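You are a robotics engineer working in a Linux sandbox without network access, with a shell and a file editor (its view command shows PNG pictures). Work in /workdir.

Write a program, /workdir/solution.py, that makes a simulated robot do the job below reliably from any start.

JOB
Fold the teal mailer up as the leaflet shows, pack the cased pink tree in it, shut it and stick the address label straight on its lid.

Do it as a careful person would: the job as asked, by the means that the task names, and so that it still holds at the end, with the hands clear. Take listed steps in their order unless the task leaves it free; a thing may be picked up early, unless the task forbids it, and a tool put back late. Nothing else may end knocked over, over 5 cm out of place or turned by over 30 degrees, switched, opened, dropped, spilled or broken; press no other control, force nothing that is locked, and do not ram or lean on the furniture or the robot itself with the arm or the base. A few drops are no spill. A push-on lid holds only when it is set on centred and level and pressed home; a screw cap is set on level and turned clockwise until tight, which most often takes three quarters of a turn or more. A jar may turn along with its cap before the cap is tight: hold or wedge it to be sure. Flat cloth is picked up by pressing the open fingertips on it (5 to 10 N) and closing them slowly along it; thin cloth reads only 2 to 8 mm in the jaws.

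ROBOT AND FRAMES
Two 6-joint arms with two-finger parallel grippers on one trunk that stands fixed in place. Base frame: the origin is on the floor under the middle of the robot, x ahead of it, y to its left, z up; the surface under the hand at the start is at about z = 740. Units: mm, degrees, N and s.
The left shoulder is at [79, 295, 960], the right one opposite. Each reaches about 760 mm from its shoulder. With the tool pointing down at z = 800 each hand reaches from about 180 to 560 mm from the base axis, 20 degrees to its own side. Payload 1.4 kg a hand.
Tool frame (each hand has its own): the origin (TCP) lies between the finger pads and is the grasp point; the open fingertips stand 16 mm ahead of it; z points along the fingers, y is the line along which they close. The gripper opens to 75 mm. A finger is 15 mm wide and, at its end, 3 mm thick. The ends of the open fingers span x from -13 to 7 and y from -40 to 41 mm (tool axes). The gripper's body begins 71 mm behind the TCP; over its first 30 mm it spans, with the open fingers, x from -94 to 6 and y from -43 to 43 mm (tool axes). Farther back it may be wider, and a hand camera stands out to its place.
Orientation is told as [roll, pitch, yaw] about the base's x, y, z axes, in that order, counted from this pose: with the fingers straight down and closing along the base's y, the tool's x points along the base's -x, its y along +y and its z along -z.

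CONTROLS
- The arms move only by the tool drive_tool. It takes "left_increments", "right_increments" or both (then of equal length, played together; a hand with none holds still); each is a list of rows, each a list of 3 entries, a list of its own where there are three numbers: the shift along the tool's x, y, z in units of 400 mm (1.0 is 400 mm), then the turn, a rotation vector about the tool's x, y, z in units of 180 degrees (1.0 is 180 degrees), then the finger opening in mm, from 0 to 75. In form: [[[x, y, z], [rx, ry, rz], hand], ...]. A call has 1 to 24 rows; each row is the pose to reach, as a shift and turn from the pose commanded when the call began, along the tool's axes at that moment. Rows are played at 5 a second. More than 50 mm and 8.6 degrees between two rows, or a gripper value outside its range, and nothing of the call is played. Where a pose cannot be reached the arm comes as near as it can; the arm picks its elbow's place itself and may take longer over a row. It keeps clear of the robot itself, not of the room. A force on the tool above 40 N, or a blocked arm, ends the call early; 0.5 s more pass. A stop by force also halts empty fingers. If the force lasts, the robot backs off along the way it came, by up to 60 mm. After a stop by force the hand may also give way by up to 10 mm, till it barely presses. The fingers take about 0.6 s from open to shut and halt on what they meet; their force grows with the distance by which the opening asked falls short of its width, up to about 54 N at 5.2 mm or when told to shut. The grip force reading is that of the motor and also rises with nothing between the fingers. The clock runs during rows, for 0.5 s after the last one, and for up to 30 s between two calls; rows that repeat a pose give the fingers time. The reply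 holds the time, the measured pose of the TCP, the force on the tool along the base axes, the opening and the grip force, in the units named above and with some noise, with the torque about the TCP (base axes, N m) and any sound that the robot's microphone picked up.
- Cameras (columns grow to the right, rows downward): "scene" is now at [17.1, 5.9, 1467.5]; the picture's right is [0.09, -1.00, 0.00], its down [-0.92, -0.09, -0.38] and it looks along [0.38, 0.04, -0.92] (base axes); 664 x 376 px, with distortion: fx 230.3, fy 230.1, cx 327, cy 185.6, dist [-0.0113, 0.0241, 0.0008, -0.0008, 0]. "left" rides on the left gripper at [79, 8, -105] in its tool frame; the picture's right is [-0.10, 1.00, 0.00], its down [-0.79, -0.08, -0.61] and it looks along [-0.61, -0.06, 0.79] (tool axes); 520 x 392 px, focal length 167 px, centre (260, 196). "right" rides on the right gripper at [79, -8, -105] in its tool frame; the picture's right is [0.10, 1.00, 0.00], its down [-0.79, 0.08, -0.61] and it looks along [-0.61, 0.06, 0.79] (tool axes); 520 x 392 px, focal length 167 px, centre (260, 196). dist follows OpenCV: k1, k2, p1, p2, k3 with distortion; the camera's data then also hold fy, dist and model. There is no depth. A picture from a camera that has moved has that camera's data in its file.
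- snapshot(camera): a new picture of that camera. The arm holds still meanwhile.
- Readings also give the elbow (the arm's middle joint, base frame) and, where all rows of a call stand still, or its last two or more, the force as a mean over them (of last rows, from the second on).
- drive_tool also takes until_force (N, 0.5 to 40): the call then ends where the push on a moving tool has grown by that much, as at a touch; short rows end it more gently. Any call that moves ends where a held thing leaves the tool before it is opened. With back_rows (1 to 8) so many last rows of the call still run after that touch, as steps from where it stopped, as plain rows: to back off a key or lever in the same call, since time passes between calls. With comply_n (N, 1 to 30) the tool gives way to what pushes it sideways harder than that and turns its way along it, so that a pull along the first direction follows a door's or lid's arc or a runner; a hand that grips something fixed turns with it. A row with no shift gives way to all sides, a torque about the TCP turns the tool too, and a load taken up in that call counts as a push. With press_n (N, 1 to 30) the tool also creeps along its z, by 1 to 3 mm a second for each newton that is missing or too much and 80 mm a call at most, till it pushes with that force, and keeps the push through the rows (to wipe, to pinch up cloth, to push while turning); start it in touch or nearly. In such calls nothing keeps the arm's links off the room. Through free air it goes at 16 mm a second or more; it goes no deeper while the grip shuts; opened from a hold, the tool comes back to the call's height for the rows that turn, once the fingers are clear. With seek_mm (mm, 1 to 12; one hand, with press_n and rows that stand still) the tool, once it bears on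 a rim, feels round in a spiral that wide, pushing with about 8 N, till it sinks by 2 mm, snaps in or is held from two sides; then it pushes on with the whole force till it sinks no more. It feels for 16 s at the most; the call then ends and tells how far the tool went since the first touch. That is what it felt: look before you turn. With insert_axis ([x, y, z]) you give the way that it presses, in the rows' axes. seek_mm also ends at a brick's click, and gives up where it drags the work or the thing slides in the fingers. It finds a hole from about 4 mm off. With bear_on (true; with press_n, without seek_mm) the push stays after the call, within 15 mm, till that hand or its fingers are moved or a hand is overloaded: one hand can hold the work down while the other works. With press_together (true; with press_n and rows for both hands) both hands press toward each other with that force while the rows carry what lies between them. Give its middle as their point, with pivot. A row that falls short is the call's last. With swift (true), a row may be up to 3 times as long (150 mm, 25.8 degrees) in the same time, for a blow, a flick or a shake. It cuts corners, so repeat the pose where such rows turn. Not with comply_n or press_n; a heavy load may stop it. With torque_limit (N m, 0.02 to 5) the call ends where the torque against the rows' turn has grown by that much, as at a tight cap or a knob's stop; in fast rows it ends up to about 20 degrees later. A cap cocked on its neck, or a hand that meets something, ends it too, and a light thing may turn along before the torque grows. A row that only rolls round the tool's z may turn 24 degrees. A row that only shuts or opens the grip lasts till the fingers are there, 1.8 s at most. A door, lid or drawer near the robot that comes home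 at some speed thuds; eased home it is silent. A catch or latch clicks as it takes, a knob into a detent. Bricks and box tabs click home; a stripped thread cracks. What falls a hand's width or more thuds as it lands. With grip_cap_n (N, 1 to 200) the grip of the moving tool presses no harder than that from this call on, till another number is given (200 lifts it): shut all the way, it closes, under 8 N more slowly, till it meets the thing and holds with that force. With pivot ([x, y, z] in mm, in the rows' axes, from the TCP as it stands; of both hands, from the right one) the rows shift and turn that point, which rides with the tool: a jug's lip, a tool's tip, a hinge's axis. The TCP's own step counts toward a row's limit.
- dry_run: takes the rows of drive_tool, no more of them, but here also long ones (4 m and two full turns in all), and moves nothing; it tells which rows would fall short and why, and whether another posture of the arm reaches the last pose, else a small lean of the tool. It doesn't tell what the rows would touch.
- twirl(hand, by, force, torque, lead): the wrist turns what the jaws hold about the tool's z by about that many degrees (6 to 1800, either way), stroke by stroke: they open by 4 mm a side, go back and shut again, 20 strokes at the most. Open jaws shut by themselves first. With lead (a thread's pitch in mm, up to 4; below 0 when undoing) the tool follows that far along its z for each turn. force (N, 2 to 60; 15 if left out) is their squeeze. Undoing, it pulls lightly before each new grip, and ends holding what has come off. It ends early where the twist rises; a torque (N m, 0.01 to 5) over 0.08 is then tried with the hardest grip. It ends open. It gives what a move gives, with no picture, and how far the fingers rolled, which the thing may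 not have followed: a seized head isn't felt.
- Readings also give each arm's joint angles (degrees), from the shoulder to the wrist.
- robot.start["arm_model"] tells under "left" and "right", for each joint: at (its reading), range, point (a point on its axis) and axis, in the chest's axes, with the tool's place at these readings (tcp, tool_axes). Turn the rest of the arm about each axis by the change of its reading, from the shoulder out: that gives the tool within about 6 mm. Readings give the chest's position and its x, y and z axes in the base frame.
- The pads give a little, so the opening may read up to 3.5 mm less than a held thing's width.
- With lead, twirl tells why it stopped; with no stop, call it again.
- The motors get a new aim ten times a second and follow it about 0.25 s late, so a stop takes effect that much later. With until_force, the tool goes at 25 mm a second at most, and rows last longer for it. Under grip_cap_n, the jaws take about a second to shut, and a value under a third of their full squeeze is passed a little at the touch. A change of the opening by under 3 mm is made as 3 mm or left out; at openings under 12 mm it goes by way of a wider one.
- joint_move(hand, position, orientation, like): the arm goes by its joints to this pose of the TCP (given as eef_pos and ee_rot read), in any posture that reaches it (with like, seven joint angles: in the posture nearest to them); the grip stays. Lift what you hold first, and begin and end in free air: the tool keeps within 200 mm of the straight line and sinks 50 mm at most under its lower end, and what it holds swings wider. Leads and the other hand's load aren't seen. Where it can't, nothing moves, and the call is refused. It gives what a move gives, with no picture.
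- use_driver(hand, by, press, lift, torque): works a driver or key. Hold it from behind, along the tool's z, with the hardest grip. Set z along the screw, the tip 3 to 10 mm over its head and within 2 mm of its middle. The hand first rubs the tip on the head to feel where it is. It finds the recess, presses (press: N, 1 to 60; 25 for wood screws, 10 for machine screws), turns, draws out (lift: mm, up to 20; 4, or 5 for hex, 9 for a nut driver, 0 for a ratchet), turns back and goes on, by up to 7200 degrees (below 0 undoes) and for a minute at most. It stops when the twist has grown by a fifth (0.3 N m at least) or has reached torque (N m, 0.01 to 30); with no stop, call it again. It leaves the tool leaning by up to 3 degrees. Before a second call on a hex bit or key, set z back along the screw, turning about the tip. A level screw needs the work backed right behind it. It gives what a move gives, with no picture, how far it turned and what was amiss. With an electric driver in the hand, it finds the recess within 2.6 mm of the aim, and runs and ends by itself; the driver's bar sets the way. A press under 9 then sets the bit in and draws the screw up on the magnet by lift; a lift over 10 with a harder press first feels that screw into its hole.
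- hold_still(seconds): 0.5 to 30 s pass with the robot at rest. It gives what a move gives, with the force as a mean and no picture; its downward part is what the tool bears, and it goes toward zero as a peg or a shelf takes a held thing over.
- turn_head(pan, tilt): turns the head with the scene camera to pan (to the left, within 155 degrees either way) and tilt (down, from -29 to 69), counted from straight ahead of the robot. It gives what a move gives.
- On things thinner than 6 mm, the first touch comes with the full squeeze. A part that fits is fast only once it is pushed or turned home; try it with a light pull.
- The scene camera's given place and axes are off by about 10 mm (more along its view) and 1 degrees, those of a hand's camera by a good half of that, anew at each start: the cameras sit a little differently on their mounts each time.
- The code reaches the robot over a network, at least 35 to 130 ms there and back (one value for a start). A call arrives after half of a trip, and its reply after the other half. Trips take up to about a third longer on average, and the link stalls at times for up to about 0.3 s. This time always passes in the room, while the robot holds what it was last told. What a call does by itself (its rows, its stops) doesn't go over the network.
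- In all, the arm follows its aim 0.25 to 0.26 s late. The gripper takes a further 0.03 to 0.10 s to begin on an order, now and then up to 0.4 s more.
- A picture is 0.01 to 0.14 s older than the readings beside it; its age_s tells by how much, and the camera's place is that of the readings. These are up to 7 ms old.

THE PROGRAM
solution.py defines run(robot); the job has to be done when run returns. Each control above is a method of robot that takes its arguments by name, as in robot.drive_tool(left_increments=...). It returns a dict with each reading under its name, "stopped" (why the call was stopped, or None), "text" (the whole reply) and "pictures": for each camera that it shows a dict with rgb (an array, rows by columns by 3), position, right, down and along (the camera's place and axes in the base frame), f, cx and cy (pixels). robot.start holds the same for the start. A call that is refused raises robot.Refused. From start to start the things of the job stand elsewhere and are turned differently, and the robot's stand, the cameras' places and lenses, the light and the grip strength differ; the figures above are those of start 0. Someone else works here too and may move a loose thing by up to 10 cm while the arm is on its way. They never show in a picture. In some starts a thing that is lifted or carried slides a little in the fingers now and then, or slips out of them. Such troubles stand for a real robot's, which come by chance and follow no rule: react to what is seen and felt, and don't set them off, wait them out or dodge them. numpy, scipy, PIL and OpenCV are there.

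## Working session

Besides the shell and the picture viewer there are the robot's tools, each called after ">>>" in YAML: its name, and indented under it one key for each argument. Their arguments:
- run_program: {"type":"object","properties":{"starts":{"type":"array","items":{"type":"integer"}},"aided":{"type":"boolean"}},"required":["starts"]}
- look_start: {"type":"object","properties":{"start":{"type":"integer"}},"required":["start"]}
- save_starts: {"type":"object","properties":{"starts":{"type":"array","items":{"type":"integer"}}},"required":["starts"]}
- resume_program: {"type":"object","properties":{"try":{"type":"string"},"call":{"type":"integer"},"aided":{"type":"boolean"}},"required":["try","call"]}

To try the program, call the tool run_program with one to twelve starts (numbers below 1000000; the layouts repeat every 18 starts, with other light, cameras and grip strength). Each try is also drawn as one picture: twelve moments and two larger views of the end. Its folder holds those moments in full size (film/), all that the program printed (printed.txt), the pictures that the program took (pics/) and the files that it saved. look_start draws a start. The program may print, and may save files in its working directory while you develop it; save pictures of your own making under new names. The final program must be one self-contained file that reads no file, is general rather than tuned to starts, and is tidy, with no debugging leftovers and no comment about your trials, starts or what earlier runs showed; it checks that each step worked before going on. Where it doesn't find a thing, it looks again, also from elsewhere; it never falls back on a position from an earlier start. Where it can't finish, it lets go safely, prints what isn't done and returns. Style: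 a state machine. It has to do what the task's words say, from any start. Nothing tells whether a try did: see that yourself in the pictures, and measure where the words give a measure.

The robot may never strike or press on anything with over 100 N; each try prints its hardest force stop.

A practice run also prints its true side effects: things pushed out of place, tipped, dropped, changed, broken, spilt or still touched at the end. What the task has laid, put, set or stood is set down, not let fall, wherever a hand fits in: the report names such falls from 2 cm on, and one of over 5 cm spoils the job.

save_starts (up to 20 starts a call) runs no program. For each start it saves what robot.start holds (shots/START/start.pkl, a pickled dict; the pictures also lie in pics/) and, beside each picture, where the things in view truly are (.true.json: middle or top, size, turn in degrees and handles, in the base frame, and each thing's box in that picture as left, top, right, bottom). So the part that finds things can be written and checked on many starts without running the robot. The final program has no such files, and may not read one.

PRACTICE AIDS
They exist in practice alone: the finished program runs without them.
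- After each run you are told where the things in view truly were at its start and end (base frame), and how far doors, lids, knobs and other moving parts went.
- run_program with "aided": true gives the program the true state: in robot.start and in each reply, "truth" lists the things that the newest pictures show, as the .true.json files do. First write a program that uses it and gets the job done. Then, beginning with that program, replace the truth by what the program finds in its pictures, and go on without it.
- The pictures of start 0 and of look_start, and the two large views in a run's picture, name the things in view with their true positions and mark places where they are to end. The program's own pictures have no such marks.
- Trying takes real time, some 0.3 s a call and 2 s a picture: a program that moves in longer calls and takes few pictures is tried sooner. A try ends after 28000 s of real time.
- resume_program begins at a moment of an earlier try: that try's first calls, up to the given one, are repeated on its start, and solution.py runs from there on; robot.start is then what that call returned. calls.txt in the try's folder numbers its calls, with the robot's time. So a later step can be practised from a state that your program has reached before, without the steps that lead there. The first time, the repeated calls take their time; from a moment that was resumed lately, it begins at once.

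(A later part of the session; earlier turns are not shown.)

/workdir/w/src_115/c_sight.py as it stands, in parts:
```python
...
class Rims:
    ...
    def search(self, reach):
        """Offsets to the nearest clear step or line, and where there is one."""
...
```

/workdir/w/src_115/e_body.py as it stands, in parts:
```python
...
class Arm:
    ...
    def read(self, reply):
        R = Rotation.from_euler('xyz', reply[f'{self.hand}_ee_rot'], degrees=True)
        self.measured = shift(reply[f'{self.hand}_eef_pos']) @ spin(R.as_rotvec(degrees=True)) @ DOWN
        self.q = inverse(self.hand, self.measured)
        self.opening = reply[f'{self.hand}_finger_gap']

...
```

```bash
cd /workdir; cat src/dd_room.py
```

```text
from contextlib import contextmanager
from functools import cached_property
from scipy import ndimage
from d_belief import *

# ---------------------------------------------------------------------------
# The other things on the table
# ---------------------------------------------------------------------------

CASE = np.array([100.0, 52.0, 41.0])
LABEL, LABEL_HEIGHT = np.array([86.0, 56.0]), 75.0


def outline(half_x, half_y, z, count=8):
    t = np.linspace(-0.9, 0.9, count)
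    return np.vstack([grid(t * half_x, (-half_y, half_y), [z]), grid((-half_x, half_x), t * half_y, [z])])


class Tints:
    """Maps of how much each pixel of a picture has of a quality."""

    def __init__(self, view):
        self.view = view
        self.red, self.green, self.blue = np.moveaxis(view.rgb / np.maximum(view.light, 25)[..., None], 2, 0)

    @cached_property
    def pink(self):
        return np.clip(np.minimum(4 * (self.red - self.green), 8 * (self.blue - self.green) + 0.8), 0, 1)

    @cached_property
    def brown(self):
        return np.clip(np.minimum(3 * (self.red - self.blue) - 0.3, 8 * (self.green - self.blue)), 0, 1)

    @cached_property
    def teal(self):
        return np.clip(4 * (np.minimum(self.green, self.blue) - self.red) - 0.4, 0, 1)

    @cached_property
    def gaudy(self):
        """Coloured, but neither teal nor green."""
        return np.clip(5 * (np.maximum(self.red, self.blue - 0.2) - np.minimum(self.green, self.blue)) - 0.8, 0, 1)

    @cached_property
    def bright(self):
        """The logarithm of the brightness; teal does not count as dark."""
        return np.log(self.view.light + 1.5 * np.maximum(self.view.teal - 8, 0) + 10)

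    @cached_property
    def dark(self):
        return np.clip(2.2 - 4 * self.view.rgb.max(2) / np.percentile(self.view.light, 65), 0, 1)

    @cached_property
    def line(self):
        """Darker than both its sides."""
        around = cv2.morphologyEx(self.view.light, cv2.MORPH_CLOSE, np.ones((7, 7), np.uint8))
        return np.clip(2 * (1 - self.view.light / np.maximum(around, 20)), 0, 1)


class Pattern:
    """How a thing looks: parts of (tint, weight, points in its frame), and the score that makes it sure."""

    def __init__(self, enough, *parts):
        self.enough, self.parts = enough, parts

    def score(self, tints, camera, poses):
        total = 0
        for tint, weight, points in self.parts:
            pixels = tints.view.project(camera, carry(poses, points))
            values = ndimage.map_coordinates(getattr(tints, tint), pixels.T[::-1], order=1, mode='nearest')
            total = total + weight * values.mean(0) - (~tints.view.shows(pixels, 0)).mean(-1) * 0.3
        return total

    def find(self, tints, camera, spots, step=(8, 8, 10)):
        """The best pose on the table near any of the spots (x, y, yaw), or None."""
        if not len(spots):
            return None
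        scores = np.concatenate([self.score(tints, camera, on_table(*part.T))
                                 for part in np.array_split(spots, 1 + len(spots) // 5000)])
        best = spots[np.argsort(scores)[-36:]]
        around = grid(*3 * [(0, -1, 1)]) * step
        for scale in np.repeat((0.5, 0.25, 0.12, 0.05), 3):
            tries = best[:, None] + scale * around
            scores = self.score(tints, camera, on_table(*tries.reshape(-1, 3).T)).reshape(len(best), -1)
            best = tries[np.arange(len(best)), scores.argmax(1)]
        return on_table(*best[scores.max(1).argmax()]) if scores.max() > self.enough else None


def label_edges(reach):
    return [('bright', 0.5, outline(*(LABEL / 2 - reach), LABEL_HEIGHT)),
            ('bright', -0.5, outline(*(LABEL / 2 + reach), LABEL_HEIGHT))]


TREE = Pattern(1.0, ('pink', 0.8, grid((14, 24, 34), (-10, 0, 10), [24])),
               ('brown', 0.8, grid((-37, -31), (-10, 0, 10), [22])), ('line', 1.2, outline(48.5, 24.5, 3, 12)),
               ('gaudy', -1.5, outline(62, 40, 20)), ('gaudy', -0.7, grid((-15, -5), (-14, 14), [22])))
TREE_NEARBY = Pattern(0.9, *TREE.parts[:2], ('gaudy', -1.5, outline(56, 32, 0)),
                      *[('dark', 1.2, outline(49.5, 25.5, z, 12)) for z in (2, 6)],
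                      *[('dark', -0.87, outline(*size, 12)) for size in ((52, 28, -2), (46, 22, 11), (54, 30, 10))])
FEEDER = Pattern(0.6, *label_edges(4), ('bright', 0.5, grid((-30, 0, 30), (-15, 15), [LABEL_HEIGHT])),
                 ('bright', -0.25, grid((58, 88), (-45, 0, 45), [LABEL_HEIGHT])),
                 ('bright', -0.25, grid((0, 30), (-45, 45), [LABEL_HEIGHT])),
                 ('teal', -1, outline(55, 40, LABEL_HEIGHT)))
LABEL_ON_FEEDER = Pattern(0.4, *label_edges(1.2), *label_edges(3))
TREE_IN_MAILER = Pattern(0.5, *TREE.parts[:2])
LABEL_ON_LID = Pattern(0.6, ('teal', -1, outline(*(LABEL / 2 - 3), WALL)), ('teal', 1, outline(*(LABEL / 2 + 3), WALL)))
LEAFLET = Pattern(0.6, ('bright', 1, grid([5], np.linspace(-200, 200, 21), [3])),
                  ('bright', -1, grid([-6], np.linspace(-200, 200, 21), [0])),
                  ('teal', 0.4, grid((30, 40), (90, 105, 120), [45])),
                  ('teal', 0.4, grid((25, 45), (-65, -85, -140), [45])),
                  ('teal', -2, grid((-5, 5), np.linspace(-200, 200, 21), [3])),
                  ('teal', -1, grid((30, 40), (-190, -20, 20, 190), [45])))


def block(pose, low, high):
    """The planes that bound a box."""
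    return np.c_[np.vstack([np.eye(3), -np.eye(3)]), np.r_[-np.array(high), low]] @ inv(pose)


def find_tree(view, camera):
    tints, cells = Tints(view), grid(np.arange(150, 800, 7.0), np.arange(-450, 560, 7.0), [TABLE + 24])
    pixels = view.project(camera, cells)
    seen = view.shows(pixels) & (apply(inv(camera), cells)[:, 2] > 20)
    crowns = cells[seen & (sample(cv2.blur(tints.pink, (5, 5)), pixels[None])[0] > 0.3), None]
    yaws = np.arange(0, 360, 10)
    return TREE.find(tints, camera, vec(crowns[..., 0] - 24 * cosd(yaws), crowns[..., 1] - 24 * sind(yaws),
                                        yaws).reshape(-1, 3))


def find_feeder(view, camera):
    return FEEDER.find(Tints(view), camera, grid(np.arange(220, 760, 10.0), np.arange(-520, 520, 10.0),
                                                 np.arange(-60, 61, 15)))


def find_leaflet(view, camera):
    return LEAFLET.find(Tints(view), camera, grid(np.arange(520, 860, 6.0), np.arange(-240, 241, 20.0),
                                                  np.arange(-30, 31, 2)), (6, 20, 2))


FINDERS = {'tree': find_tree, 'feeder': find_feeder, 'leaflet': find_leaflet}


class Room:
    """What stands on the table, from a picture of the scene. Things that were not found are None."""

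    CELL, daring = 4.0, 0
    AXES = np.arange(0, 900, CELL), np.arange(-800, 800, CELL)

    def __init__(self, view, camera):
        tints = Tints(view)
        self.tree, self.feeder, self.leaflet = (find(view, camera) for find in FINDERS.values())
        xs, ys = self.AXES
        cells = grid(xs, ys, [TABLE]).reshape(len(xs), len(ys), 3)
        brown, teal, gaudy = (top_view(view, camera, image, cells)[0] for image in (tints.brown, tints.teal, tints.gaudy))
        middle = (abs(cells[..., 1]) < 300) & (teal < 0.3)
        floor = ((brown > 0.3) & middle).sum(1) > 0.6 * middle.sum(1)
        self.edge = max([185.0, *xs[floor & (xs < 450)]])
        clutter = (gaudy > 0.3) & (cells[..., 0] > self.edge + 8) & (cells[..., 0] < 760)
        if self.tree is not None:
            clutter &= (abs(apply(inv(self.tree), cells)[..., :2]) > CASE[:2] / 2 + 22).any(-1)
        low = ndimage.binary_opening(ndimage.binary_closing(clutter, np.ones((2, 2))), np.ones((5, 5)))
        tall = ndimage.binary_opening(clutter & (brown > 0.3), np.ones((16, 12)))
        self.clutter = [(self.CELL * ndimage.distance_transform_edt(~mask) - 4, TABLE + height)
                        for mask, height in ((low, 68), (tall, 220)) if mask.any()]

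    @contextmanager
    def without(self, name, daring=0):
        """A thing that a hand goes for is no obstacle meanwhile. The others are drawn generously, so a daring hand
        may come that much nearer to them."""
        pose, self.daring = getattr(self, name), daring
        setattr(self, name, None)
        try:
            yield pose
        finally:
            setattr(self, name, pose)
            self.daring = 0

    def obstacles(self, points):
        """Distance of points from the things on the table."""
        bodies = []
        if self.feeder is not None:
            bodies += [block(self.feeder, (-22, -60, 0), (102, 60, 77)), block(self.feeder, (-45, -30, 68), (0, 30, 77))]
        if self.leaflet is not None:
            bodies.append(block(self.leaflet @ spin(0, 33, 0), (-3, -230, -99), (300, 230, 420)))
        if self.tree is not None:
            bodies.append(block(self.tree, (-52, -28, 0), (52, 28, 42)))
        result = np.full(points.shape[:-1], 999.0)
        for planes in bodies:
            result = np.minimum(result, beyond(planes, points))
        i, j = ((points[..., k] - axis[0]).clip(0, np.ptp(axis)) / self.CELL + 0.5 for k, axis in enumerate(self.AXES))
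        for field, top in self.clutter:
            beside = field[i.astype(int), j.astype(int)].clip(0)
            result = np.minimum(result, np.sqrt(beside ** 2 + (points[..., 2] - top).clip(0) ** 2))
        return result + self.daring
```

```bash
cd /workdir; grep -n "left\|spot" runs/115_start131/printed.txt | cut -c1-230 | sed -n 1,60p; python3 - <<'E'
L=open('/workdir/runs/115_start131/log.txt').read().split('\n')
i=[k for k,l in enumerate(L) if l.startswith('##') and 'front ear' in l][-1]
j=[k for k,l in enumerate(L) if l.startswith('##') and 'close the left' in l][0]
print('\n'.join(l[:200] for l in L[i:j+1] if 'travel' not in l and ' r [' not in l and 'settle' not in l))
E
```

```text
6:  STOP 88 stopped in row 3 (left hand): the held thing left the tool; the commanded pose is now the measured one
7:66-96 [3] lift the left edge: True | Linner 24/24 | box 355 4 -18 est 351 6 -17 65s 377M
13:  STOP 190 stopped in row 3 (right hand): the held thing left the tool; the commanded pose is now the measured one
19:  spot [340. 100. -10.] 17s
23:  spot [420.  40.  20.] 9s
26:315-365 [9] fold in the left back ear: True | back ?/59 Lbear ?/77 | box 430 39 20 est 426 40 21 134s 477M
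28:365-393 [10] fold in the left front ear: True | front ?/76 Lfear ?/78 | box 431 39 20 est 425 39 21 93s 477M
29:  spot [ 420. -160.  -30.] 7s
36:470-510 [13] crease the top of the left side: True | front ?/82 Louter ?/21 Ltop ?/52 Linner ?/11 | box 426 -160 -30 est 422 -157 -30 172s 477M
37:  use ll 2 [[0, -40, -42], [0, -40, 0]] hold left back ear 26 3 at [ 422. -157.  -30.] 0s
38:510-537 [14] close the left side: TROUBLE | front ?/77 back 92/90 Lfear 80/84 Lbear 89/71 Louter 62/47 Ltop -4/52 Linner 72/7 Rfear 76/69 Rbear 91/79 | box 399 -167 -17 est 410 -163 -25 75s 477M
39:close the left side: the side is jammed
40:  spot [460. -60. -10.] 4s
42:  use ll 5 [[0, -30, -42], [0, -30, 0]] hold left back ear 26 2 at [464. -61. -10.] 52s
43:548-594 [14] close the left side: TROUBLE | Lfear 84/86 Lbear 89/78 Louter 74/50 Linner 79/11 Rfear 76/73 Rbear 81/78 Rinner 25/30 | box 462 -68 -8 est 460 -67 -10 126s 477M
44:close the left side: the side is jammed
45:  use ll 11 [[0, -40, -42], [0, -40, 0]] hold left back ear 26 1 at [457. -64.  -8.] 0s
46:  STOP 635 stopped in row 3 (left hand): the held thing left the tool; the commanded pose is now the measured one
47:  STOP 646 stopped in row 4 (left hand): the held thing left the tool; the commanded pose is now the measured one
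48:605-679 [14] close the left side: False | back ?/68 lid ?/-5 Lbear ?/84 Linner ?/57 Lwing ?/-5 Rfear ?/76 | box 449 -57 -7 est 446 -55 -7 284s 477M
49:  spot [440.  80. -10.] 3s
51:  use ll 18 [[0, -40, -42], [0, -40, 0]] hold left back ear 26 5 at [444.  81. -10.] 53s
52:  STOP 733 stopped in row 1 (left hand): the held thing left the tool; the commanded pose is now the measured one
53:679-768 [14] close the left side: False | Lfear 79/88 Ltop 34/52 Linner 73/58 | box 442 84 -9 est 438 86 -8 309s 477M
54:  use ll 18 [[0, -40, -42], [0, -40, 0]] hold left back ear 26 6 at [438.  86.  -8.] 0s
55:  STOP 802 stopped in row 3 (left hand): the held thing left the tool; the commanded pose is now the measured one
56:  STOP 805 stopped in row 3 (left hand): the held thing left the tool; the commanded pose is now the measured one
57:768-841 [14] close the left side: False |  | box 432 96 -6 est 426 98 -5 276s 477M
58:  spot [520.  40. -20.] 3s
60:  use ll 18 [[0, -40, -42], [0, -40, 0]] hold left back ear 26 7 at [522.  40. -20.] 51s
61:841-930 [14] close the left side: False | front ?/80 Rfear ?/73 Rinner ?/27 | box 517 37 -18 est 512 40 -17 319s 477M
62:  use ll 17 [[0, -40, -42], [0, -40, 0]] hold left back ear 26 7 at [512.  40. -17.] 0s
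63:930-995 [14] close the left side: False | Lfear 79/83 | box 512 40 -15 est 507 43 -14 254s 477M
64:  spot [440. 160.  30.] 3s
66:  use ll 5 [[0, -20, -42], [0, -20, 0]] hold left back ear 26 -0 at [441. 163.  30.] 49s
67:  STOP 1046 stopped in row 1 (left hand): the held thing left the tool; the commanded pose is now the measured one
68:  STOP 1047 stopped in row 1 (left hand): the held thing left the tool; the commanded pose is now the measured one
69:  STOP 1051 stopped in row 1 (left hand): the held thing left the tool; the commanded pose is now the measured one
70:995-1085 [14] close the left side: False | Lfear ?/106 Lbear 75/87 Lwing -1/1 Rfear ?/59 Rinner ?/23 | box 437 156 36 est 431 160 36 325s 477M
71:  use ll 10 [[0, -20, -42], [0, -20, 0]] hold left back ear 26 2 at [431. 160.  36.] 0s
72:1085-1156 [14] close the left side: False | lid ?/-1 Lfear ?/112 Lbear 76/84 | box 423 159 38 est 418 162 38 274s 477M
73:Not done: close the left side; press the left side home; crease the top of the right side; close the right side; press the right side home; pack the tree; bend the tuck flap; bend the left wing; bend the right wing; line the ma
## 470 fold in the right front ear True
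473 LOOK right 0.78 212 0.2s front 76/78 back 58/57 Lfear 74/75 Lbear 75/77 Linner ?/23 Rfear 76/78 Rbear 76/78 Rinner 25/25 Rwing 4/3 box 421 -158 -30
482 LOOK left 0.93 369 0.2s front 90/89 back 58/58 Lfear 74/75 Lbear 75/77 Linner 24/24 Rfear 76/78 Rbear 76/78 Rinner 25/26 Rwing ?/3 box 420 -158 -30
487 LOOK left 0.89 332 0.2s front 90/89 back 58/59 Lfear 74/75 Lbear 75/76 Linner 24/24 Rfear 76/78 Rbear 76/78 Rinner 25/27 Rwing ?/3 box 420 -158 -30
488 l [-27.7 153.4 9.0] err [1.7 7.0 0.3] rot [0 0 1] F [-5 -4 1] gap 9>9.2 0N roll_top<fold
489 l [-27.3 154.5 8.4] err [2.2 6.2 2.7] rot [1 -0 0] F [-3 -4 -2] gap 0>2.0 56N roll_top<fold
490 l [-28.7 148.8 6.5] err [0.8 3.8 2.7] rot [-0 0 -0] F [2 -3 -8] gap 0>2.0 56N roll_top<fold
492 l [-29.2 152.4 15.9] err [0.2 8.3 -3.1] rot [1 0 0] F [-8 -0 1] gap 0>2.0 56N roll_top<fold
493 l [-30.8 147.5 28.2] err [-1.3 9.5 -4.8] rot [0 1 0] F [7 -5 3] gap 0>2.0 56N strive<roll_top
494 l [-29.3 146.9 30.9] err [0.2 9.0 -2.1] rot [1 1 0] F [-5 -3 2] gap 0>2.0 56N strive<roll_top
495 l [-29.2 145.8 32.0] err [0.3 7.8 -0.9] rot [1 0 0] F [-5 -2 3] gap 0>2.0 56N strive<roll_top
496 l [-29.1 144.8 33.4] err [0.4 6.8 0.4] rot [1 0 0] F [-7 -2 2] gap 0>2.0 56N strive<roll_top
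497 l [-26.3 126.0 56.7] err [3.2 -2.3 11.8] rot [-0 -1 -1] F [3 -4 -0] gap 0>2.0 56N strive<roll_top
498 l [-27.1 119.3 60.9] err [2.4 1.5 8.0] rot [0 -1 -1] F [16 -11 1] gap 0>2.0 56N strive<roll_top
499 l [-27.2 144.7 36.8] err [2.3 7.5 2.1] rot [1 0 0] F [-13 1 -1] gap 0>2.0 56N roll_top<fold
500 l [-28.5 144.3 35.5] err [0.9 7.1 0.7] rot [1 -0 0] F [-3 -1 -0] gap 24>24.0 0N roll_top<fold
501 l [-29.7 141.9 104.7] err [-0.2 7.2 0.0] rot [0 0 0] F [4 -3 2] gap 24>24.0 0N roll_top<fold
502 LOOK left 0.85 317 1.2s front 89/89 back 58/59 Lfear 82/75 Lbear 75/76 Louter 25/21 Ltop 1/52 Linner 59/12 Rfear 76/78 Rbear 76/77 Rinner 25/27 Rwing ?/3 box 421 -158 -30
510 LOOK scene left right 0.92 1420 4.3s front ?/82 back ?/59 Lfear ?/75 Lbear ?/76 Louter ?/21 Ltop ?/52 Linner ?/11 Rfear ?/77 Rbear 76/78 Rinner 25/25 Rwing 4/3 box 422 -157 -30
## 510 crease the top of the left side True
512 LOOK right 0.78 248 0.2s front 81/81 back 58/58 Lfear 74/75 Lbear 75/76 Louter ?/21 Ltop ?/52 Linner ?/11 Rfear 76/77 Rbear 76/77 Rinner 25/25 Rwing 4/3 box 422 -157 -30
519 LOOK left 0.83 347 0.2s front ?/81 back 58/59 Lfear 74/75 Lbear ?/76 Louter 24/21 Ltop 1/52 Linner 59/11 Rfear 76/77 Rbear 78/78 Rinner 25/26 Rwing 4/4 box 422 -158 -30
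522 l [-19.0 149.2 36.0] err [1.1 4.9 2.7] rot [0 -0 0] F [0 -2 -2] gap 75>75.2 0N close_side<fold
525 l [-17.0 151.4 31.5] err [3.0 3.7 4.0] rot [0 -0 0] F [0 -1 -2] gap 75>75.2 0N close_side<fold
526 l [-19.4 139.2 16.5] err [0.6 4.3 1.7] rot [0 0 0] F [-3 -2 -2] gap 75>75.2 0N close_side<fold
527 l [-21.1 131.6 21.2] err [-1.1 5.6 -1.6] rot [0 0 1] F [-1 -2 0] gap 75>75.2 0N strive<close_side
528 l [-17.0 119.6 42.2] err [3.1 2.1 4.1] rot [-0 -0 0] F [-5 -3 1] gap 75>75.2 0N strive<close_side
529 l [-16.6 106.4 53.4] err [3.4 0.5 4.1] rot [-0 -0 0] F [-5 -3 1] gap 75>75.2 0N strive<close_side
532 LOOK left 0.74 248 1.6s front ?/77 back ?/90 Lfear 76/84 Lbear 86/71 Louter 49/47 Ltop 1/52 Linner 59/7 Rfear 76/69 Rbear 83/79 Rinner 25/29 Rwing 4/4 box 410 -163 -25
533 l [-20.3 98.2 52.8] err [-0.3 5.2 -2.7] rot [0 1 0] F [-7 -3 1] gap 75>75.2 0N strive<close_side
534 l [-22.6 96.4 53.2] err [-2.4 2.8 -2.3] rot [0 1 -0] F [-6 -3 1] gap 75>75.2 0N strive<close_side
535 l [-21.5 79.4 58.7] err [-1.2 -0.5 1.1] rot [-0 1 -0] F [-2 -3 -1] gap 75>75.2 0N strive<close_side
536 l [-20.9 82.3 57.2] err [-0.6 2.5 -0.4] rot [0 1 0] F [-1 -2 -1] gap 75>75.2 0N reach<close_side
537 l [-21.3 96.2 47.6] err [-0.2 7.0 -0.7] rot [1 1 1] F [-2 -2 -3] gap 48>60.4 8N reach<close_side
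## 537 close the left side TROUBLE
```

```bash
cd /workdir; python3 - <<'E'
import glob,re,numpy as np
P=lambda l:np.array([float(v) for v in re.search(r'\[(.*?)\]',l).group(1).split()])
E=lambda l:np.array([float(v) for v in re.search(r'err \[(.*?)\]',l).group(1).split()])
out=[]
for f in sorted(glob.glob('runs/1*/log.txt')):
    L=open(f).read().split('\n')
    for i,l in enumerate(L):
        if 'roll_top<fold' in l and 'gap 9>' in l and 'strive' not in l:
            s='L' if P(l)[1]>0 else 'R'; sg=1 if s=='L' else -1
            t=None
            for m in L[i:i+60]:
                if 'LOOK' in m:
                    a=re.search(s+r'top (-?\d+)/',m); b=re.search(s+r'inner (-?\d+)/',m)
                    if a: t=(int(a.group(1)),int(b.group(1)) if b else None); break
                if 'reach<close' in m: break
            out.append((sg*P(L[i+1])[1],f"{f.split('/')[1]} {s} y {sg*P(l)[1]:.1f} {sg*P(L[i+1])[1]:.1f} {sg*P(L[i+2])[1]:.1f} err {sg*E(l)[1]:.1f} {sg*E(L[i+1])[1]:.1f} {sg*E(L[i+2])[1]:.1f} z {P(L[i+1])[2]:.1f} -> {t}"))
for _,o in sorted(out): print(o)
E
grep -n "top\|inner" src/b_mailer.py | head; grep -n "FRICTION\|STIFFNESS\|FLEX\|^TIP\|^HEEL\|^PAD" src/a_geom.py src/d_belief.py
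```

```text
105_start3 R y 147.9 147.7 144.9 err 1.9 -0.1 -0.3 z 6.5 -> (53, 15)
113_start45 L y 148.5 148.2 143.8 err 2.0 -0.1 -1.2 z 9.2 -> (55, 15)
115_start51 L y 148.7 148.6 143.0 err 2.3 0.2 -2.0 z 7.9 -> (57, 14)
112_start28 R y 148.7 148.7 145.0 err 1.8 -0.1 0.3 z 8.5 -> (56, 13)
106_start14 R y 148.8 148.9 142.9 err 1.9 0.1 -1.8 z 10.0 -> (56, 13)
105_start12 R y 149.2 149.2 142.6 err 2.3 0.4 -2.1 z 10.2 -> (55, 13)
113_start47 L y 149.1 149.3 143.3 err 2.7 1.0 -1.7 z 8.6 -> (57, 14)
107_start27 L y 149.0 149.4 143.0 err 2.6 1.0 -1.9 z 8.4 -> (57, 15)
112_start70 L y 150.0 149.6 144.1 err 3.6 1.3 -0.9 z 7.9 -> (58, 15)
112_start97 L y 149.3 149.6 142.7 err 2.9 1.2 -2.2 z 8.5 -> (60, 14)
112_start22 L y 149.3 149.8 143.7 err 2.9 1.5 -1.3 z 7.5 -> (57, 17)
112_start70 R y 149.4 149.8 144.7 err 2.5 0.9 -0.0 z 9.4 -> (56, 14)
115_start120 L y 149.4 150.0 142.3 err 2.9 1.6 -2.6 z 8.2 -> (55, 18)
107_start21 R y 150.2 150.1 144.3 err 3.3 1.3 -0.4 z 10.4 -> (56, 15)
111_start36 L y 150.1 150.1 143.8 err 3.7 1.8 -1.2 z 8.2 -> (54, 15)
111_start39 R y 149.6 150.1 144.1 err 3.2 1.7 -0.9 z 7.8 -> (54, 19)
107_start34 L y 149.8 150.2 144.0 err 3.4 1.8 -0.9 z 7.8 -> (59, 16)
111_start39 L y 150.1 150.3 142.8 err 3.7 2.0 -2.2 z 7.2 -> (56, 17)
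112_start23 R y 149.8 150.4 144.2 err 2.9 1.6 -0.5 z 8.3 -> (53, 18)
115_start115 L y 150.4 150.4 144.0 err 3.9 2.0 -1.0 z 8.9 -> (58, 14)
105_start12 L y 150.4 150.5 145.0 err 4.0 2.2 0.1 z 7.7 -> (56, 13)
113_start48 L y 150.2 150.5 143.2 err 3.8 2.1 -1.8 z 5.6 -> (60, 17)
107_start21 L y 150.9 150.7 144.4 err 4.4 2.4 -0.6 z 8.1 -> (56, 15)
106_start3 L y 151.2 150.8 144.8 err 4.7 2.5 -0.2 z 9.1 -> (57, 14)
107_start25 R y 150.9 150.8 143.6 err 4.0 1.9 -1.1 z 9.9 -> (60, 15)
112_start20 L y 150.6 150.8 142.2 err 4.2 2.5 -2.8 z 7.0 -> (57, 18)
112_start28 L y 150.3 150.8 145.2 err 3.9 2.4 0.2 z 8.9 -> (60, 16)
107_start27 R y 151.6 150.9 145.3 err 4.7 2.1 0.6 z 12.6 -> (54, 13)
112_start22 R y 150.9 150.9 143.3 err 4.0 2.1 -1.4 z 8.7 -> (59, 16)
112_start26 L y 150.2 151.0 143.8 err 3.7 2.7 -1.2 z 9.2 -> (51, 20)
112_start54 R y 151.0 151.1 144.1 err 4.1 2.3 -0.6 z 7.4 -> (56, 17)
106_start6 L y 150.8 151.2 143.6 err 4.3 2.9 -1.4 z 7.3 -> (53, 21)
112_start54 L y 150.9 151.3 144.5 err 4.5 3.0 -0.4 z 6.9 -> (53, 20)
113_start49 L y 151.0 151.3 145.2 err 4.6 2.9 0.2 z 7.8 -> (58, 17)
107_start25 L y 151.1 151.4 143.6 err 4.7 3.1 -1.4 z 4.4 -> (56, 20)
112_start23 L y 151.4 151.7 143.4 err 5.0 3.3 -1.5 z 8.8 -> (55, 20)
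111_start79 L y 151.6 151.8 146.8 err 5.2 3.5 1.9 z 8.7 -> (53, 14)
106_start14 L y 151.5 151.9 143.5 err 5.1 3.5 -1.5 z 7.3 -> (54, 17)
112_start97 R y 151.9 152.0 144.9 err 5.0 3.2 0.2 z 10.4 -> (56, 15)
113_start47 R y 152.1 152.0 148.1 err 5.2 3.2 3.4 z 9.9 -> (54, 13)
115_start120 R y 151.6 152.0 143.1 err 4.7 3.2 -1.6 z 8.0 -> (52, 19)
112_start26 R y 152.2 152.1 144.7 err 5.3 3.3 -0.0 z 8.3 -> (60, 19)
113_start45 R y 152.7 152.3 147.5 err 5.8 3.5 2.8 z 7.8 -> (60, 14)
115_start51 R y 152.1 152.3 143.4 err 5.2 3.5 -1.3 z 8.4 -> (49, 20)
113_start49 R y 152.0 152.6 144.1 err 5.1 3.8 -0.6 z 9.5 -> (42, 20)
115_start115 R y 152.1 152.6 144.6 err 5.2 3.7 -0.1 z 4.8 -> (46, 19)
106_start1 L y 152.5 152.9 144.7 err 6.1 4.6 -0.2 z 7.7 -> (47, 24)
106_start1 R y 152.4 152.9 144.3 err 5.5 4.1 -0.4 z 8.2 -> (50, 19)
106_start6 R y 152.3 152.9 143.5 err 5.4 4.1 -1.2 z 9.1 -> (51, 19)
103_start5 L y 152.5 153.0 145.8 err 6.1 4.7 0.8 z 7.7 -> (52, 20)
103_start7 L y 152.4 153.3 144.8 err 6.0 5.0 -0.2 z 8.7 -> (52, 20)
105_start3 L y 153.2 153.5 146.1 err 6.8 5.1 1.2 z 7.6 -> (51, 20)
103_start7 R y 153.5 153.7 146.6 err 6.6 4.9 1.8 z 5.9 -> (33, 30)
106_start3 R y 153.1 153.8 145.9 err 6.2 5.0 1.2 z 8.5 -> (38, 25)
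115_start131 L y 153.4 154.5 148.8 err 7.0 6.2 3.8 z 8.4 -> (1, 59)
113_start48 R y 154.6 155.3 147.3 err 7.7 6.5 2.6 z 9.4 -> (50, 20)
49:                ('top', f'{side} outer', 146.1, [(-55.3, 145.5), (-55.3, 152.5), (55.3, 152.5), (55.3, 145.5)]),
50:                ('inner', f'{side} top', 153, [(-55.3, 152.5), (-52.5, 208.5), (52.5, 208.5), (55.3, 152.5)]),
src/a_geom.py:121:STIFFNESS = np.array([75, 75, 77, 10.5, 10.8, 10.5])     # N m / rad of the motors
src/a_geom.py:122:FLEX = np.array([0, 0.05, 0.06, 0.15, 0.3, 0.1])        # degrees / N m behind the encoders
src/a_geom.py:123:FRICTION = np.array([0.08, 0.25, 0.18, 0.1, 0.12, 0.1])  # degrees that a joint trails
src/a_geom.py:196:TIP, HEEL, PAD = np.array([-1, 0, 16.0]), np.array([5, 0, 16.0]), np.array([-5, 0, 0.0])
src/d_belief.py:27:        return q + x[..., self.JOINTS[hand]] - FLEX * (weight_torque(hand, q) + load)
src/d_belief.py:36:        return q + FLEX * weight_torque(hand, q)
```

```bash
cd /workdir; cat src/i_case.py; sed -n 1,227p src/f_plan.py
```

```text
from j_mover import *

# ---------------------------------------------------------------------------
# Fetching things, and moving the tree's case
# ---------------------------------------------------------------------------

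CASE_BALLS = np.c_[grid((-35, -12, 12, 35), (-10, 10), (18, 24)), np.full(16, 18)]
WORK_CENTRE, HANDY = np.array([380, 50]), np.array([450, 280])


class CaseHandler(Mover):
    def see(self, name, camera):
        view = self.snapshot(camera)
        return FINDERS[name](view, self.camera(camera, view))

    def see_case(self, hand, believed):
        """The case's pose, from a hand that is over it, or None."""
        view = self.snapshot(hand)
        near = spot(believed) + grid(*2 * [np.arange(-100, 101, 5)], np.arange(-30, 31, 6))
        return TREE_NEARBY.find(Tints(view), self.camera(hand, view), near, (5, 5, 6))

    def seek(self, name):
        """Find a thing with the scene camera, or else from above with the hands; tells if it was found.
        What is seen where something else stands counts only if nothing better is found."""
        def apart(pose):
            with self.room.without(name):
                return -np.inf if pose is None else self.room.obstacles(apply(pose, (0, 0, 20)))

        pose = FINDERS[name](*self.overview())
        for hand, s in SIDE.items():
            for x, y in ((520, 300), (480, 120), (380, 400)):
                if apart(pose) < 5:
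                    with suppress(Trouble):
                        self.travel(hand, posed((x, s * y, 930), pitch=-25), 75)
                        pose = max(pose, self.see(name, hand), key=apart)
            self.park(hand)
        setattr(self.room, name, pose)
        return pose is not None

    def errand(self, name, make, count=None):
        """The best plan to fetch a thing along the path that `make` gives for its pose, or None.
        What stays behind of it is in the way again after `count` stages."""
        box, folds, daring = self.belief.box, self.belief.folds, 3 * len(self.mishaps)
        path = make(folds, inv(box) @ getattr(self.room, name))
        options = [Option(hand, 'left', path.part(slice(None)), folds) for hand in SIDE]
        for option in options if count else ():
            leaving = Plan(self, option.hand, 'left', path.part(slice(count, None)), box, NOBODY)
            option.path.slack[:, leaving.slacks < -2 - daring] = -99
        with self.room.without(name, daring):
            return self.cast(options, box, -2)

    def deliveries(self, name, make, count, folds):
        """Options for the end of an errand, by those ways on which its first `count` stages can be done."""
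        box, options = self.belief.box, []
        with self.room.without(name, 3 * len(self.mishaps)) as pose:
            path = make(folds, inv(box) @ pose)
            for hand in SIDE:
                taking, leaving = path.part(slice(count)), path.part(slice(count, None))
                leaving.slack[:, Plan(self, hand, 'left', taking, box, NOBODY).slacks < -1] = -99
                options.append(Option(hand, 'left', leaving, folds))
        return options

    def case_plan(self, target):
        return self.errand('tree', lambda folds, origin: case_path(folds, origin, inv(self.belief.box) @ target))

    def remoteness(self, places):
        """How far the case at these poses is from where the work is done."""
        return norm(carry(places, outline(54, 30, 20, 5))[..., :2] - WORK_CENTRE).min(-1)

    def lay_bys(self):
        """Free places for the case that are easy to get at, those farthest from the work first."""
        places = on_table(*grid(np.arange(self.room.edge + 45, 660, 15), np.arange(100, 420, 15), np.arange(0, 180, 15)).T)
        rim = carry(places, np.vstack([outline(54, 30, 20, 5), outline(22, 48, 20, 3)]))
        card = card_distance(self.belief.box @ folded(self.belief.folds), rim).min(0)
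        with self.room.without('tree'):
            free = np.minimum(self.room.obstacles(rim), card - 10).min(1)
            overhead = self.room.obstacles(apply(places, (0, 0, 190)))
        order = np.argsort(-np.minimum(self.remoteness(places), 380) - np.minimum(free, 40))
        order = order[(free[order] > 12) & (overhead[order] > 100) & (rim[order, :, 0].min(1) > self.room.edge + 12)]
        holds = places[order, None] @ posed((0, 0, 25), *choices((0, 180), (-30, 0, 30)), at=PAD)
        return places[order[joint_margin(self.belief.joints('left', holds)).max(1) > 8]]

    def set_aside(self, places):
        """Move the case to one of the first of these places, if a hand can."""
        for place in places[:200:5]:
            if self.case_plan(place):
                self.move_case(place)
                self.review()
                return

    def move_case(self, target):
        """Pick the case up where it is seen to lie, and set it down at a pose."""
        for _ in range(4):
            plan, believed = self.case_plan(target), self.room.tree
            if plan is None:
                raise Trouble('no hand can move the case')
            hand, arm = plan.hand, self.arms[plan.hand]
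            self.park(OTHER[hand])
            self.travel(hand, plan.poses[0], 75)
            self.settle(hand, within=3)
            seen = self.see_case(hand, believed)
            if seen is not None and norm(spot(inv(believed) @ seen)) < 20:
                self.room.tree = seen
                break
            self.shunned.append(plan.local[1])
            if not self.seek('tree'):
                raise Trouble('the case is gone')
        else:
            raise Trouble('the case is not where it was')
        grasp, put = self.room.tree @ inv(believed) @ plan.poses[1], plan.poses[2]
        self.go(hand, [grasp @ shift(0, 0, -45), grasp], pace=12, rest=1)
        self.grip(hand, 0, rest=6, grip_cap_n=18)
        if not 35 < arm.opening < 66:
            raise Trouble('the fingers have missed the case')
        self.room.tree, arm.held = None, np.c_[carry(inv(put) @ target, CASE_BALLS[:, :3]), CASE_BALLS[:, 3]]
        try:
            self.go(hand, shift(0, 0, 20) @ grasp, pace=10)
            self.set_down(hand, put)
        except Trouble:
            if arm.opening > 35:
                self.set_down(hand, grasp)
            raise
        finally:
            arm.held = arm.held[:0]
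        self.room.tree = target

    def set_down(self, hand, pose):
        self.travel(hand, shift(0, 0, 20) @ pose)
        self.settle(hand, shift(0, 0, 8) @ pose)
        self.go(hand, pose, force=pressing(2), pace=5, rest=1)
        self.go(hand, self.tool(hand))
        self.grip(hand, 63, rest=3, grip_cap_n=200)
        self.go(hand, shift(0, 0, 75) @ pose)
from copy import copy
from e_body import *

# ---------------------------------------------------------------------------
# Choosing how a hand is turned. Paths are written for the mailer's left side, in its
# frame; for the right side they are mirrored.
# ---------------------------------------------------------------------------

MIRROR = {'left': np.eye(4), 'right': np.diag([1.0, -1.0, 1.0, 1.0])}
SAME_SIDE = {'left': np.arange(len(PANELS)),
             'right': np.array([INDEX[' '.join(OTHER.get(word, word) for word in p.name.split())] for p in PANELS])}
FINGER_DEPTH = np.tile(16 - FINGER_BALLS[:, 2], 2)
ROOM_NEEDED = np.r_[np.interp(FINGER_DEPTH, (3, 11, 22, 68), (-3, -1.5, 0, 4)), np.full(len(BODY_BALLS), 6),
                    np.full(sum(map(len, ARM_BALLS)), 12)]
ARM_ROOM = (RADII + ROOM_NEEDED)[HAND_BALLS:]
LID_PANELS = [panel for panel, rides in zip(PANELS, RIDES_ON) if rides[INDEX['lid']]]
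TIP_CORNERS = np.array([(x, y, 16.0) for x in (-8, 6) for y in (-1.7, 1.7)])
TURNS = np.array([posed((0, 0, 0), yaw, pitch, roll, at=np.zeros(3))
                  for yaw in range(-180, 180, 15) for pitch in range(-60, 61, 10) for roll in range(-60, 61, 10)
                  if np.hypot(pitch, roll) < 66])


def mirrored(side, poses):
    return MIRROR[side] @ poses @ MIRROR[side]


def pressing(newtons):
    return np.array([0.0, 0.0, -newtons])


def creased(folds, **angles):
    folds = folds.copy()
    for name, angle in angles.items():
        folds[INDEX[name.replace('_', ' ')]] = angle
    return folds


def frame_of(name, folds):
    return folded(folds)[INDEX[name]]


def poking(point, direction, turns=TURNS):
    """Poses of a shut hand, turned every way, whose foremost corner touches a point."""
    corners = carry(turns, TIP_CORNERS)
    depth = corners @ direction
    weight = np.exp(depth - depth.max(-1, keepdims=True))
    middle = (corners * weight[..., None]).sum(-2) / weight.sum(-1, keepdims=True)
    return shift(point - middle - (depth.max(-1) - middle @ direction)[..., None] * direction) @ turns


def crowding(spare):
    return np.exp(-np.maximum(spare, -30) / 3)


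class Sweep:
    """The rims of the panels that move as the creases go through some states, at every moment of the way."""

    CELL, MARGIN = 4.0, 16

    def __init__(self, states):
        self.moves = RIDES_ON @ np.ptp(states, axis=0) > 0
        way, chosen = np.r_[0, np.cumsum(abs(np.diff(states, axis=0)).max(1))], self.moves[RIM_PANEL]
        moments = vec(*[np.interp(np.arange(0, way[-1] + 1.5, 1.5), way, angles) for angles in states.T])
        self.points = np.array([apply(folded(folds)[RIM_PANEL[chosen]], RIM[chosen] + (0, 0, CARD / 2))
                                for folds in moments])
        self.low = self.points.min((0, 1), initial=0) - self.CELL * self.MARGIN

    @cached_property
    def field(self):
        cells = np.rint((self.points.reshape(-1, 3) - self.low) / self.CELL).astype(int)
        empty = np.ones(cells.max(0) + self.MARGIN + 1, bool)
        empty[tuple(cells.T)] = False
        return (self.CELL * ndimage.distance_transform_edt(empty) - CARD / 2).astype(np.float32)

    def distance(self, points):
        cells = np.moveaxis((points - self.low) / self.CELL, -1, 0)
        return ndimage.map_coordinates(self.field, cells, order=1, mode='nearest')


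class Path:
    """Stages of a move, each with the poses that the tool could take (its ways), its opening and the crease
    angles. After the first, the fingers may touch the panels named. A snug path may come that much nearer to the
    card. A free path may change from one way to another. Where the hand presses down, it also exerts the force
    `shove`. A hand that holds the mailer keeps clear, at its last stage, of the sweep that the other hand causes,
    and takes the share `lever` of that hand's push."""

    def __init__(self, stages, touching=(), free=False, bias=0.0, contact=TIP, press=0, shove=(0, 0, 0), sweep=None,
                 snug=0, lever=1):
        poses, gaps, folds = zip(*stages)
        self.poses = np.array(np.broadcast_arrays(*poses)).reshape(len(stages), -1, 4, 4)
        self.gaps, self.folds = np.array(gaps, float), np.array(folds)
        self.touching, self.free, self.contact = touching, free, contact
        self.press, self.presses = np.max(press), np.broadcast_to(press, len(stages))
        self.shove, self.sweep, self.lever, self.renew = np.array(shove, float), sweep, lever, None
        self.crease = np.ptp(self.folds, axis=0).argmax()
        self.slack, self.cost = np.full((2, *self.poses.shape[:2]), -99.0)
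        needed = (RADII + ROOM_NEEDED)[:HAND_BALLS]
        for i, (poses, gap, folds) in enumerate(zip(self.poses, self.gaps, self.folds)):
            centres = hand_balls(poses, gap)
            ways = np.flatnonzero((centres[..., 2] - needed).min(1) > -3)
            centres = centres[ways]
            card = card_distance(folded(folds), centres) + snug
            card[[INDEX[name] for name in touching if i], :, :FINGERS] = 99
            spare = np.minimum(card.min(0), np.minimum(centres[..., 2], self.off_sweep(i, centres)))
            self.slack[i, ways], self.cost[i, ways] = (spare - needed).min(1), crowding(spare - needed).sum(1)
        self.cost += bias
        if not free:
            self.slack[:] = self.slack.min(0)

    def part(self, stages):
        part = copy(self)
        for name in ('poses', 'gaps', 'folds', 'presses', 'slack', 'cost'):
            setattr(part, name, getattr(self, name)[stages].copy())
        return part

    def off_sweep(self, i, points):
        return self.sweep.distance(points) if self.sweep and i == len(self.folds) - 1 else 99

    def surroundings(self, body, hand, side, boxes, i, ways):
        """Joint angles, their margins, the arm's balls and their spare room, for ways of a stage."""
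        q, gap = body.belief.joints(hand, boxes @ mirrored(side, self.poses[i, ways])), self.gaps[i]
        margin = joint_margin(q) - 4
        reached = margin > -3
        centres = body.belief.balls(hand, q[reached], gap)[0]
        spare = np.minimum(body.room.obstacles(centres) - np.maximum(ROOM_NEEDED, 5),
                           beyond(PLATE, centres) - ROOM_NEEDED) - RADII
        local = carry(np.broadcast_to(MIRROR[side] @ inv(boxes), (len(q), 4, 4))[reached], centres[:, HAND_BALLS:])
        spare[:, HAND_BALLS:] = np.minimum(spare[:, HAND_BALLS:], self.off_sweep(i, local) - ARM_ROOM)
        command = q[reached]
        if self.presses[i]:
            force = pressing(self.presses[i]) + (boxes @ MIRROR[side])[..., :3, :3] @ self.shove
            command = loaded(hand, command, TIP, np.broadcast_to(force, (len(q), 3))[reached])
            margin[reached] = np.minimum(margin[reached], joint_margin(command) - 3)
        spare = np.minimum(spare, off_trunk(arm_balls(hand, command, gap)[0]) - RADII - BERTH)
        return q, margin, reached, centres, local, spare

    def leeway(self, body, hand, side, boxes):
        """Roughly, how much room (up to 12) the joints and the surroundings leave for each of many poses of the mailer."""
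        def room(i, which, ways):
            _, margin, reached, _, arm, spare = self.surroundings(body, hand, side, boxes[which], i, ways)
            card = card_distance(folded(self.folds[i]), arm[:, -3:], LID_PANELS).min(0)
            spare[:, -3:] = np.minimum(spare[:, -3:], card - ARM_ROOM[-3:])
            margin[reached] = np.minimum(margin[reached], spare.min(-1, initial=99) / 2)
            return margin

        stages = np.unique(np.rint(np.r_[np.linspace(0, len(self.poses) - 1, 5), 1, self.presses.argmax(),
                                         self.folds.sum(1).argmax()]))
        limit = np.full(len(boxes), 12.0)
        for group in stages.astype(int).reshape((-1, 1) if self.free else (1, -1))[::-1]:
            ways = np.flatnonzero(self.slack[group[0]] >= 0)
            ways, best = ways[::1 + len(ways) // 70], np.zeros(len(boxes))
            for batch in (ways[k::5] for k in range(5)):
                which, way = grid(np.flatnonzero(best < limit), batch).astype(int).T
                margin = limit[which]
                for i in group:
                    hopeful = margin > best[which]
                    which, way, margin = which[hopeful], way[hopeful], margin[hopeful]
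                    for first in range(0, len(which), 5000):
                        part = slice(first, first + 5000)
                        margin[part] = np.minimum(margin[part], room(i, which[part], way[part]))
                np.maximum.at(best, which, margin)
            limit = best
        return limit


class Plan:
    """The best way along a path for a hand and a pose of the mailer; its slack is below 0 where it is too tight."""

    def __init__(self, body, hand, side, path, box, others):
        self.hand, self.side, self.path, self.belief = hand, side, path, body.belief
        self.holder = self.place = None   # the other hand's plan; where a holding hand has taken its stand
        self.slack, self.cost, self.slacks = -99.0, 1e6, np.full(path.slack.shape[1], -99.0)
        slack, cost = np.full(path.slack.shape, -99.0), np.full(path.slack.shape, 1e6)
        q = np.zeros(slack.shape + (6,))
        for i, box in enumerate(np.broadcast_to(box, (len(slack), 4, 4))):
            ways = np.flatnonzero((path.slack[i] > -3) & (path.free or slack[:i].min(0, initial=0) > -3))
            q[i, ways], margin, reached, centres, arm, spare = path.surroundings(body, hand, side, box, i, ways)
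            ways, margin = ways[reached], margin[reached]
            if not len(ways):
                return
            other = ball_distance(centres, *(others[i] if isinstance(others, list) else others))
            spare = np.minimum(spare, other - 10 - RADII - ROOM_NEEDED)
            card = card_distance(folded(path.folds[i]), arm).min(0)
            spare[:, HAND_BALLS:] = np.minimum(spare[:, HAND_BALLS:], card - ARM_ROOM)
            slack[i, ways] = np.minimum(np.minimum(spare.min(1), margin), path.slack[i, ways])
            cost[i, ways] = (path.cost[i, ways] + crowding(spare).sum(1) + crowding(spare.min(1) / 5)
                             + crowding(margin) + 3 * crowding(margin / 2.7)
                             + (slack[i, ways] < 0) * (30 - 40 * slack[i, ways]))
        for pose in body.shunned:
            cost += 3 * np.exp(-(norm(rotvec(inv(pose) @ mirrored(side, path.poses[1]))) / 12) ** 2)
        self.ways = self.smoothest(cost) if path.free else np.full(len(cost), cost.sum(0).argmin())
        stages = np.arange(len(cost))
        self.local, self.q = mirrored(side, path.poses[stages, self.ways]), q[stages, self.ways]
        self.contact = apply(MIRROR[side], np.broadcast_to(path.contact, (cost.shape[1], 3))[self.ways[-1]])
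        self.slack, self.cost, self.slacks = slack[stages, self.ways].min(), cost[stages, self.ways].mean(), slack.min(0)
        if norm(rotvec(inv(self.local[:-1]) @ self.local[1:])).max() > 45 and path.free:
            self.slack = -99.0

    def smoothest(self, cost):
        """The cheapest sequence of ways that turns little from stage to stage."""
        kept = np.argsort(cost, 1)[:, :500]
        turns = [self.path.poses[i, ways, :3, :3].reshape(-1, 9) for i, ways in enumerate(kept)]
        total, back = cost[0, kept[0]], []
        for i in range(1, len(cost)):
            angle = np.degrees(np.arccos(np.clip((turns[i] @ turns[i - 1].T - 1) / 2, -1, 1)))
            sums = total + (angle / 12) ** 2 + 1e3 * (angle > 27)
            back.append(sums.argmin(1))
            total = sums.min(1) + cost[i, kept[i]]
        choice = [total.argmin()]
        for link in back[::-1]:
            choice.append(link[choice[-1]])
        return kept[np.arange(len(cost)), choice[::-1]]

    def refresh(self):
        """Keep the way, but follow the creases as they are now believed to stand."""
        if self.path.renew:
            path = self.path.renew(self.belief.folds[SAME_SIDE[self.side]])
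            self.local = mirrored(self.side, path.poses[np.arange(len(self.ways)), self.ways])

    @property
    def poses(self):
        """The poses in the room, for the place where the mailer is now believed to be."""
        return self.belief.box @ self.local

    def balls(self):
        """The arm's balls at each stage."""
        return [self.belief.balls(self.hand, q, gap) for q, gap in zip(self.q, self.path.gaps)]
```

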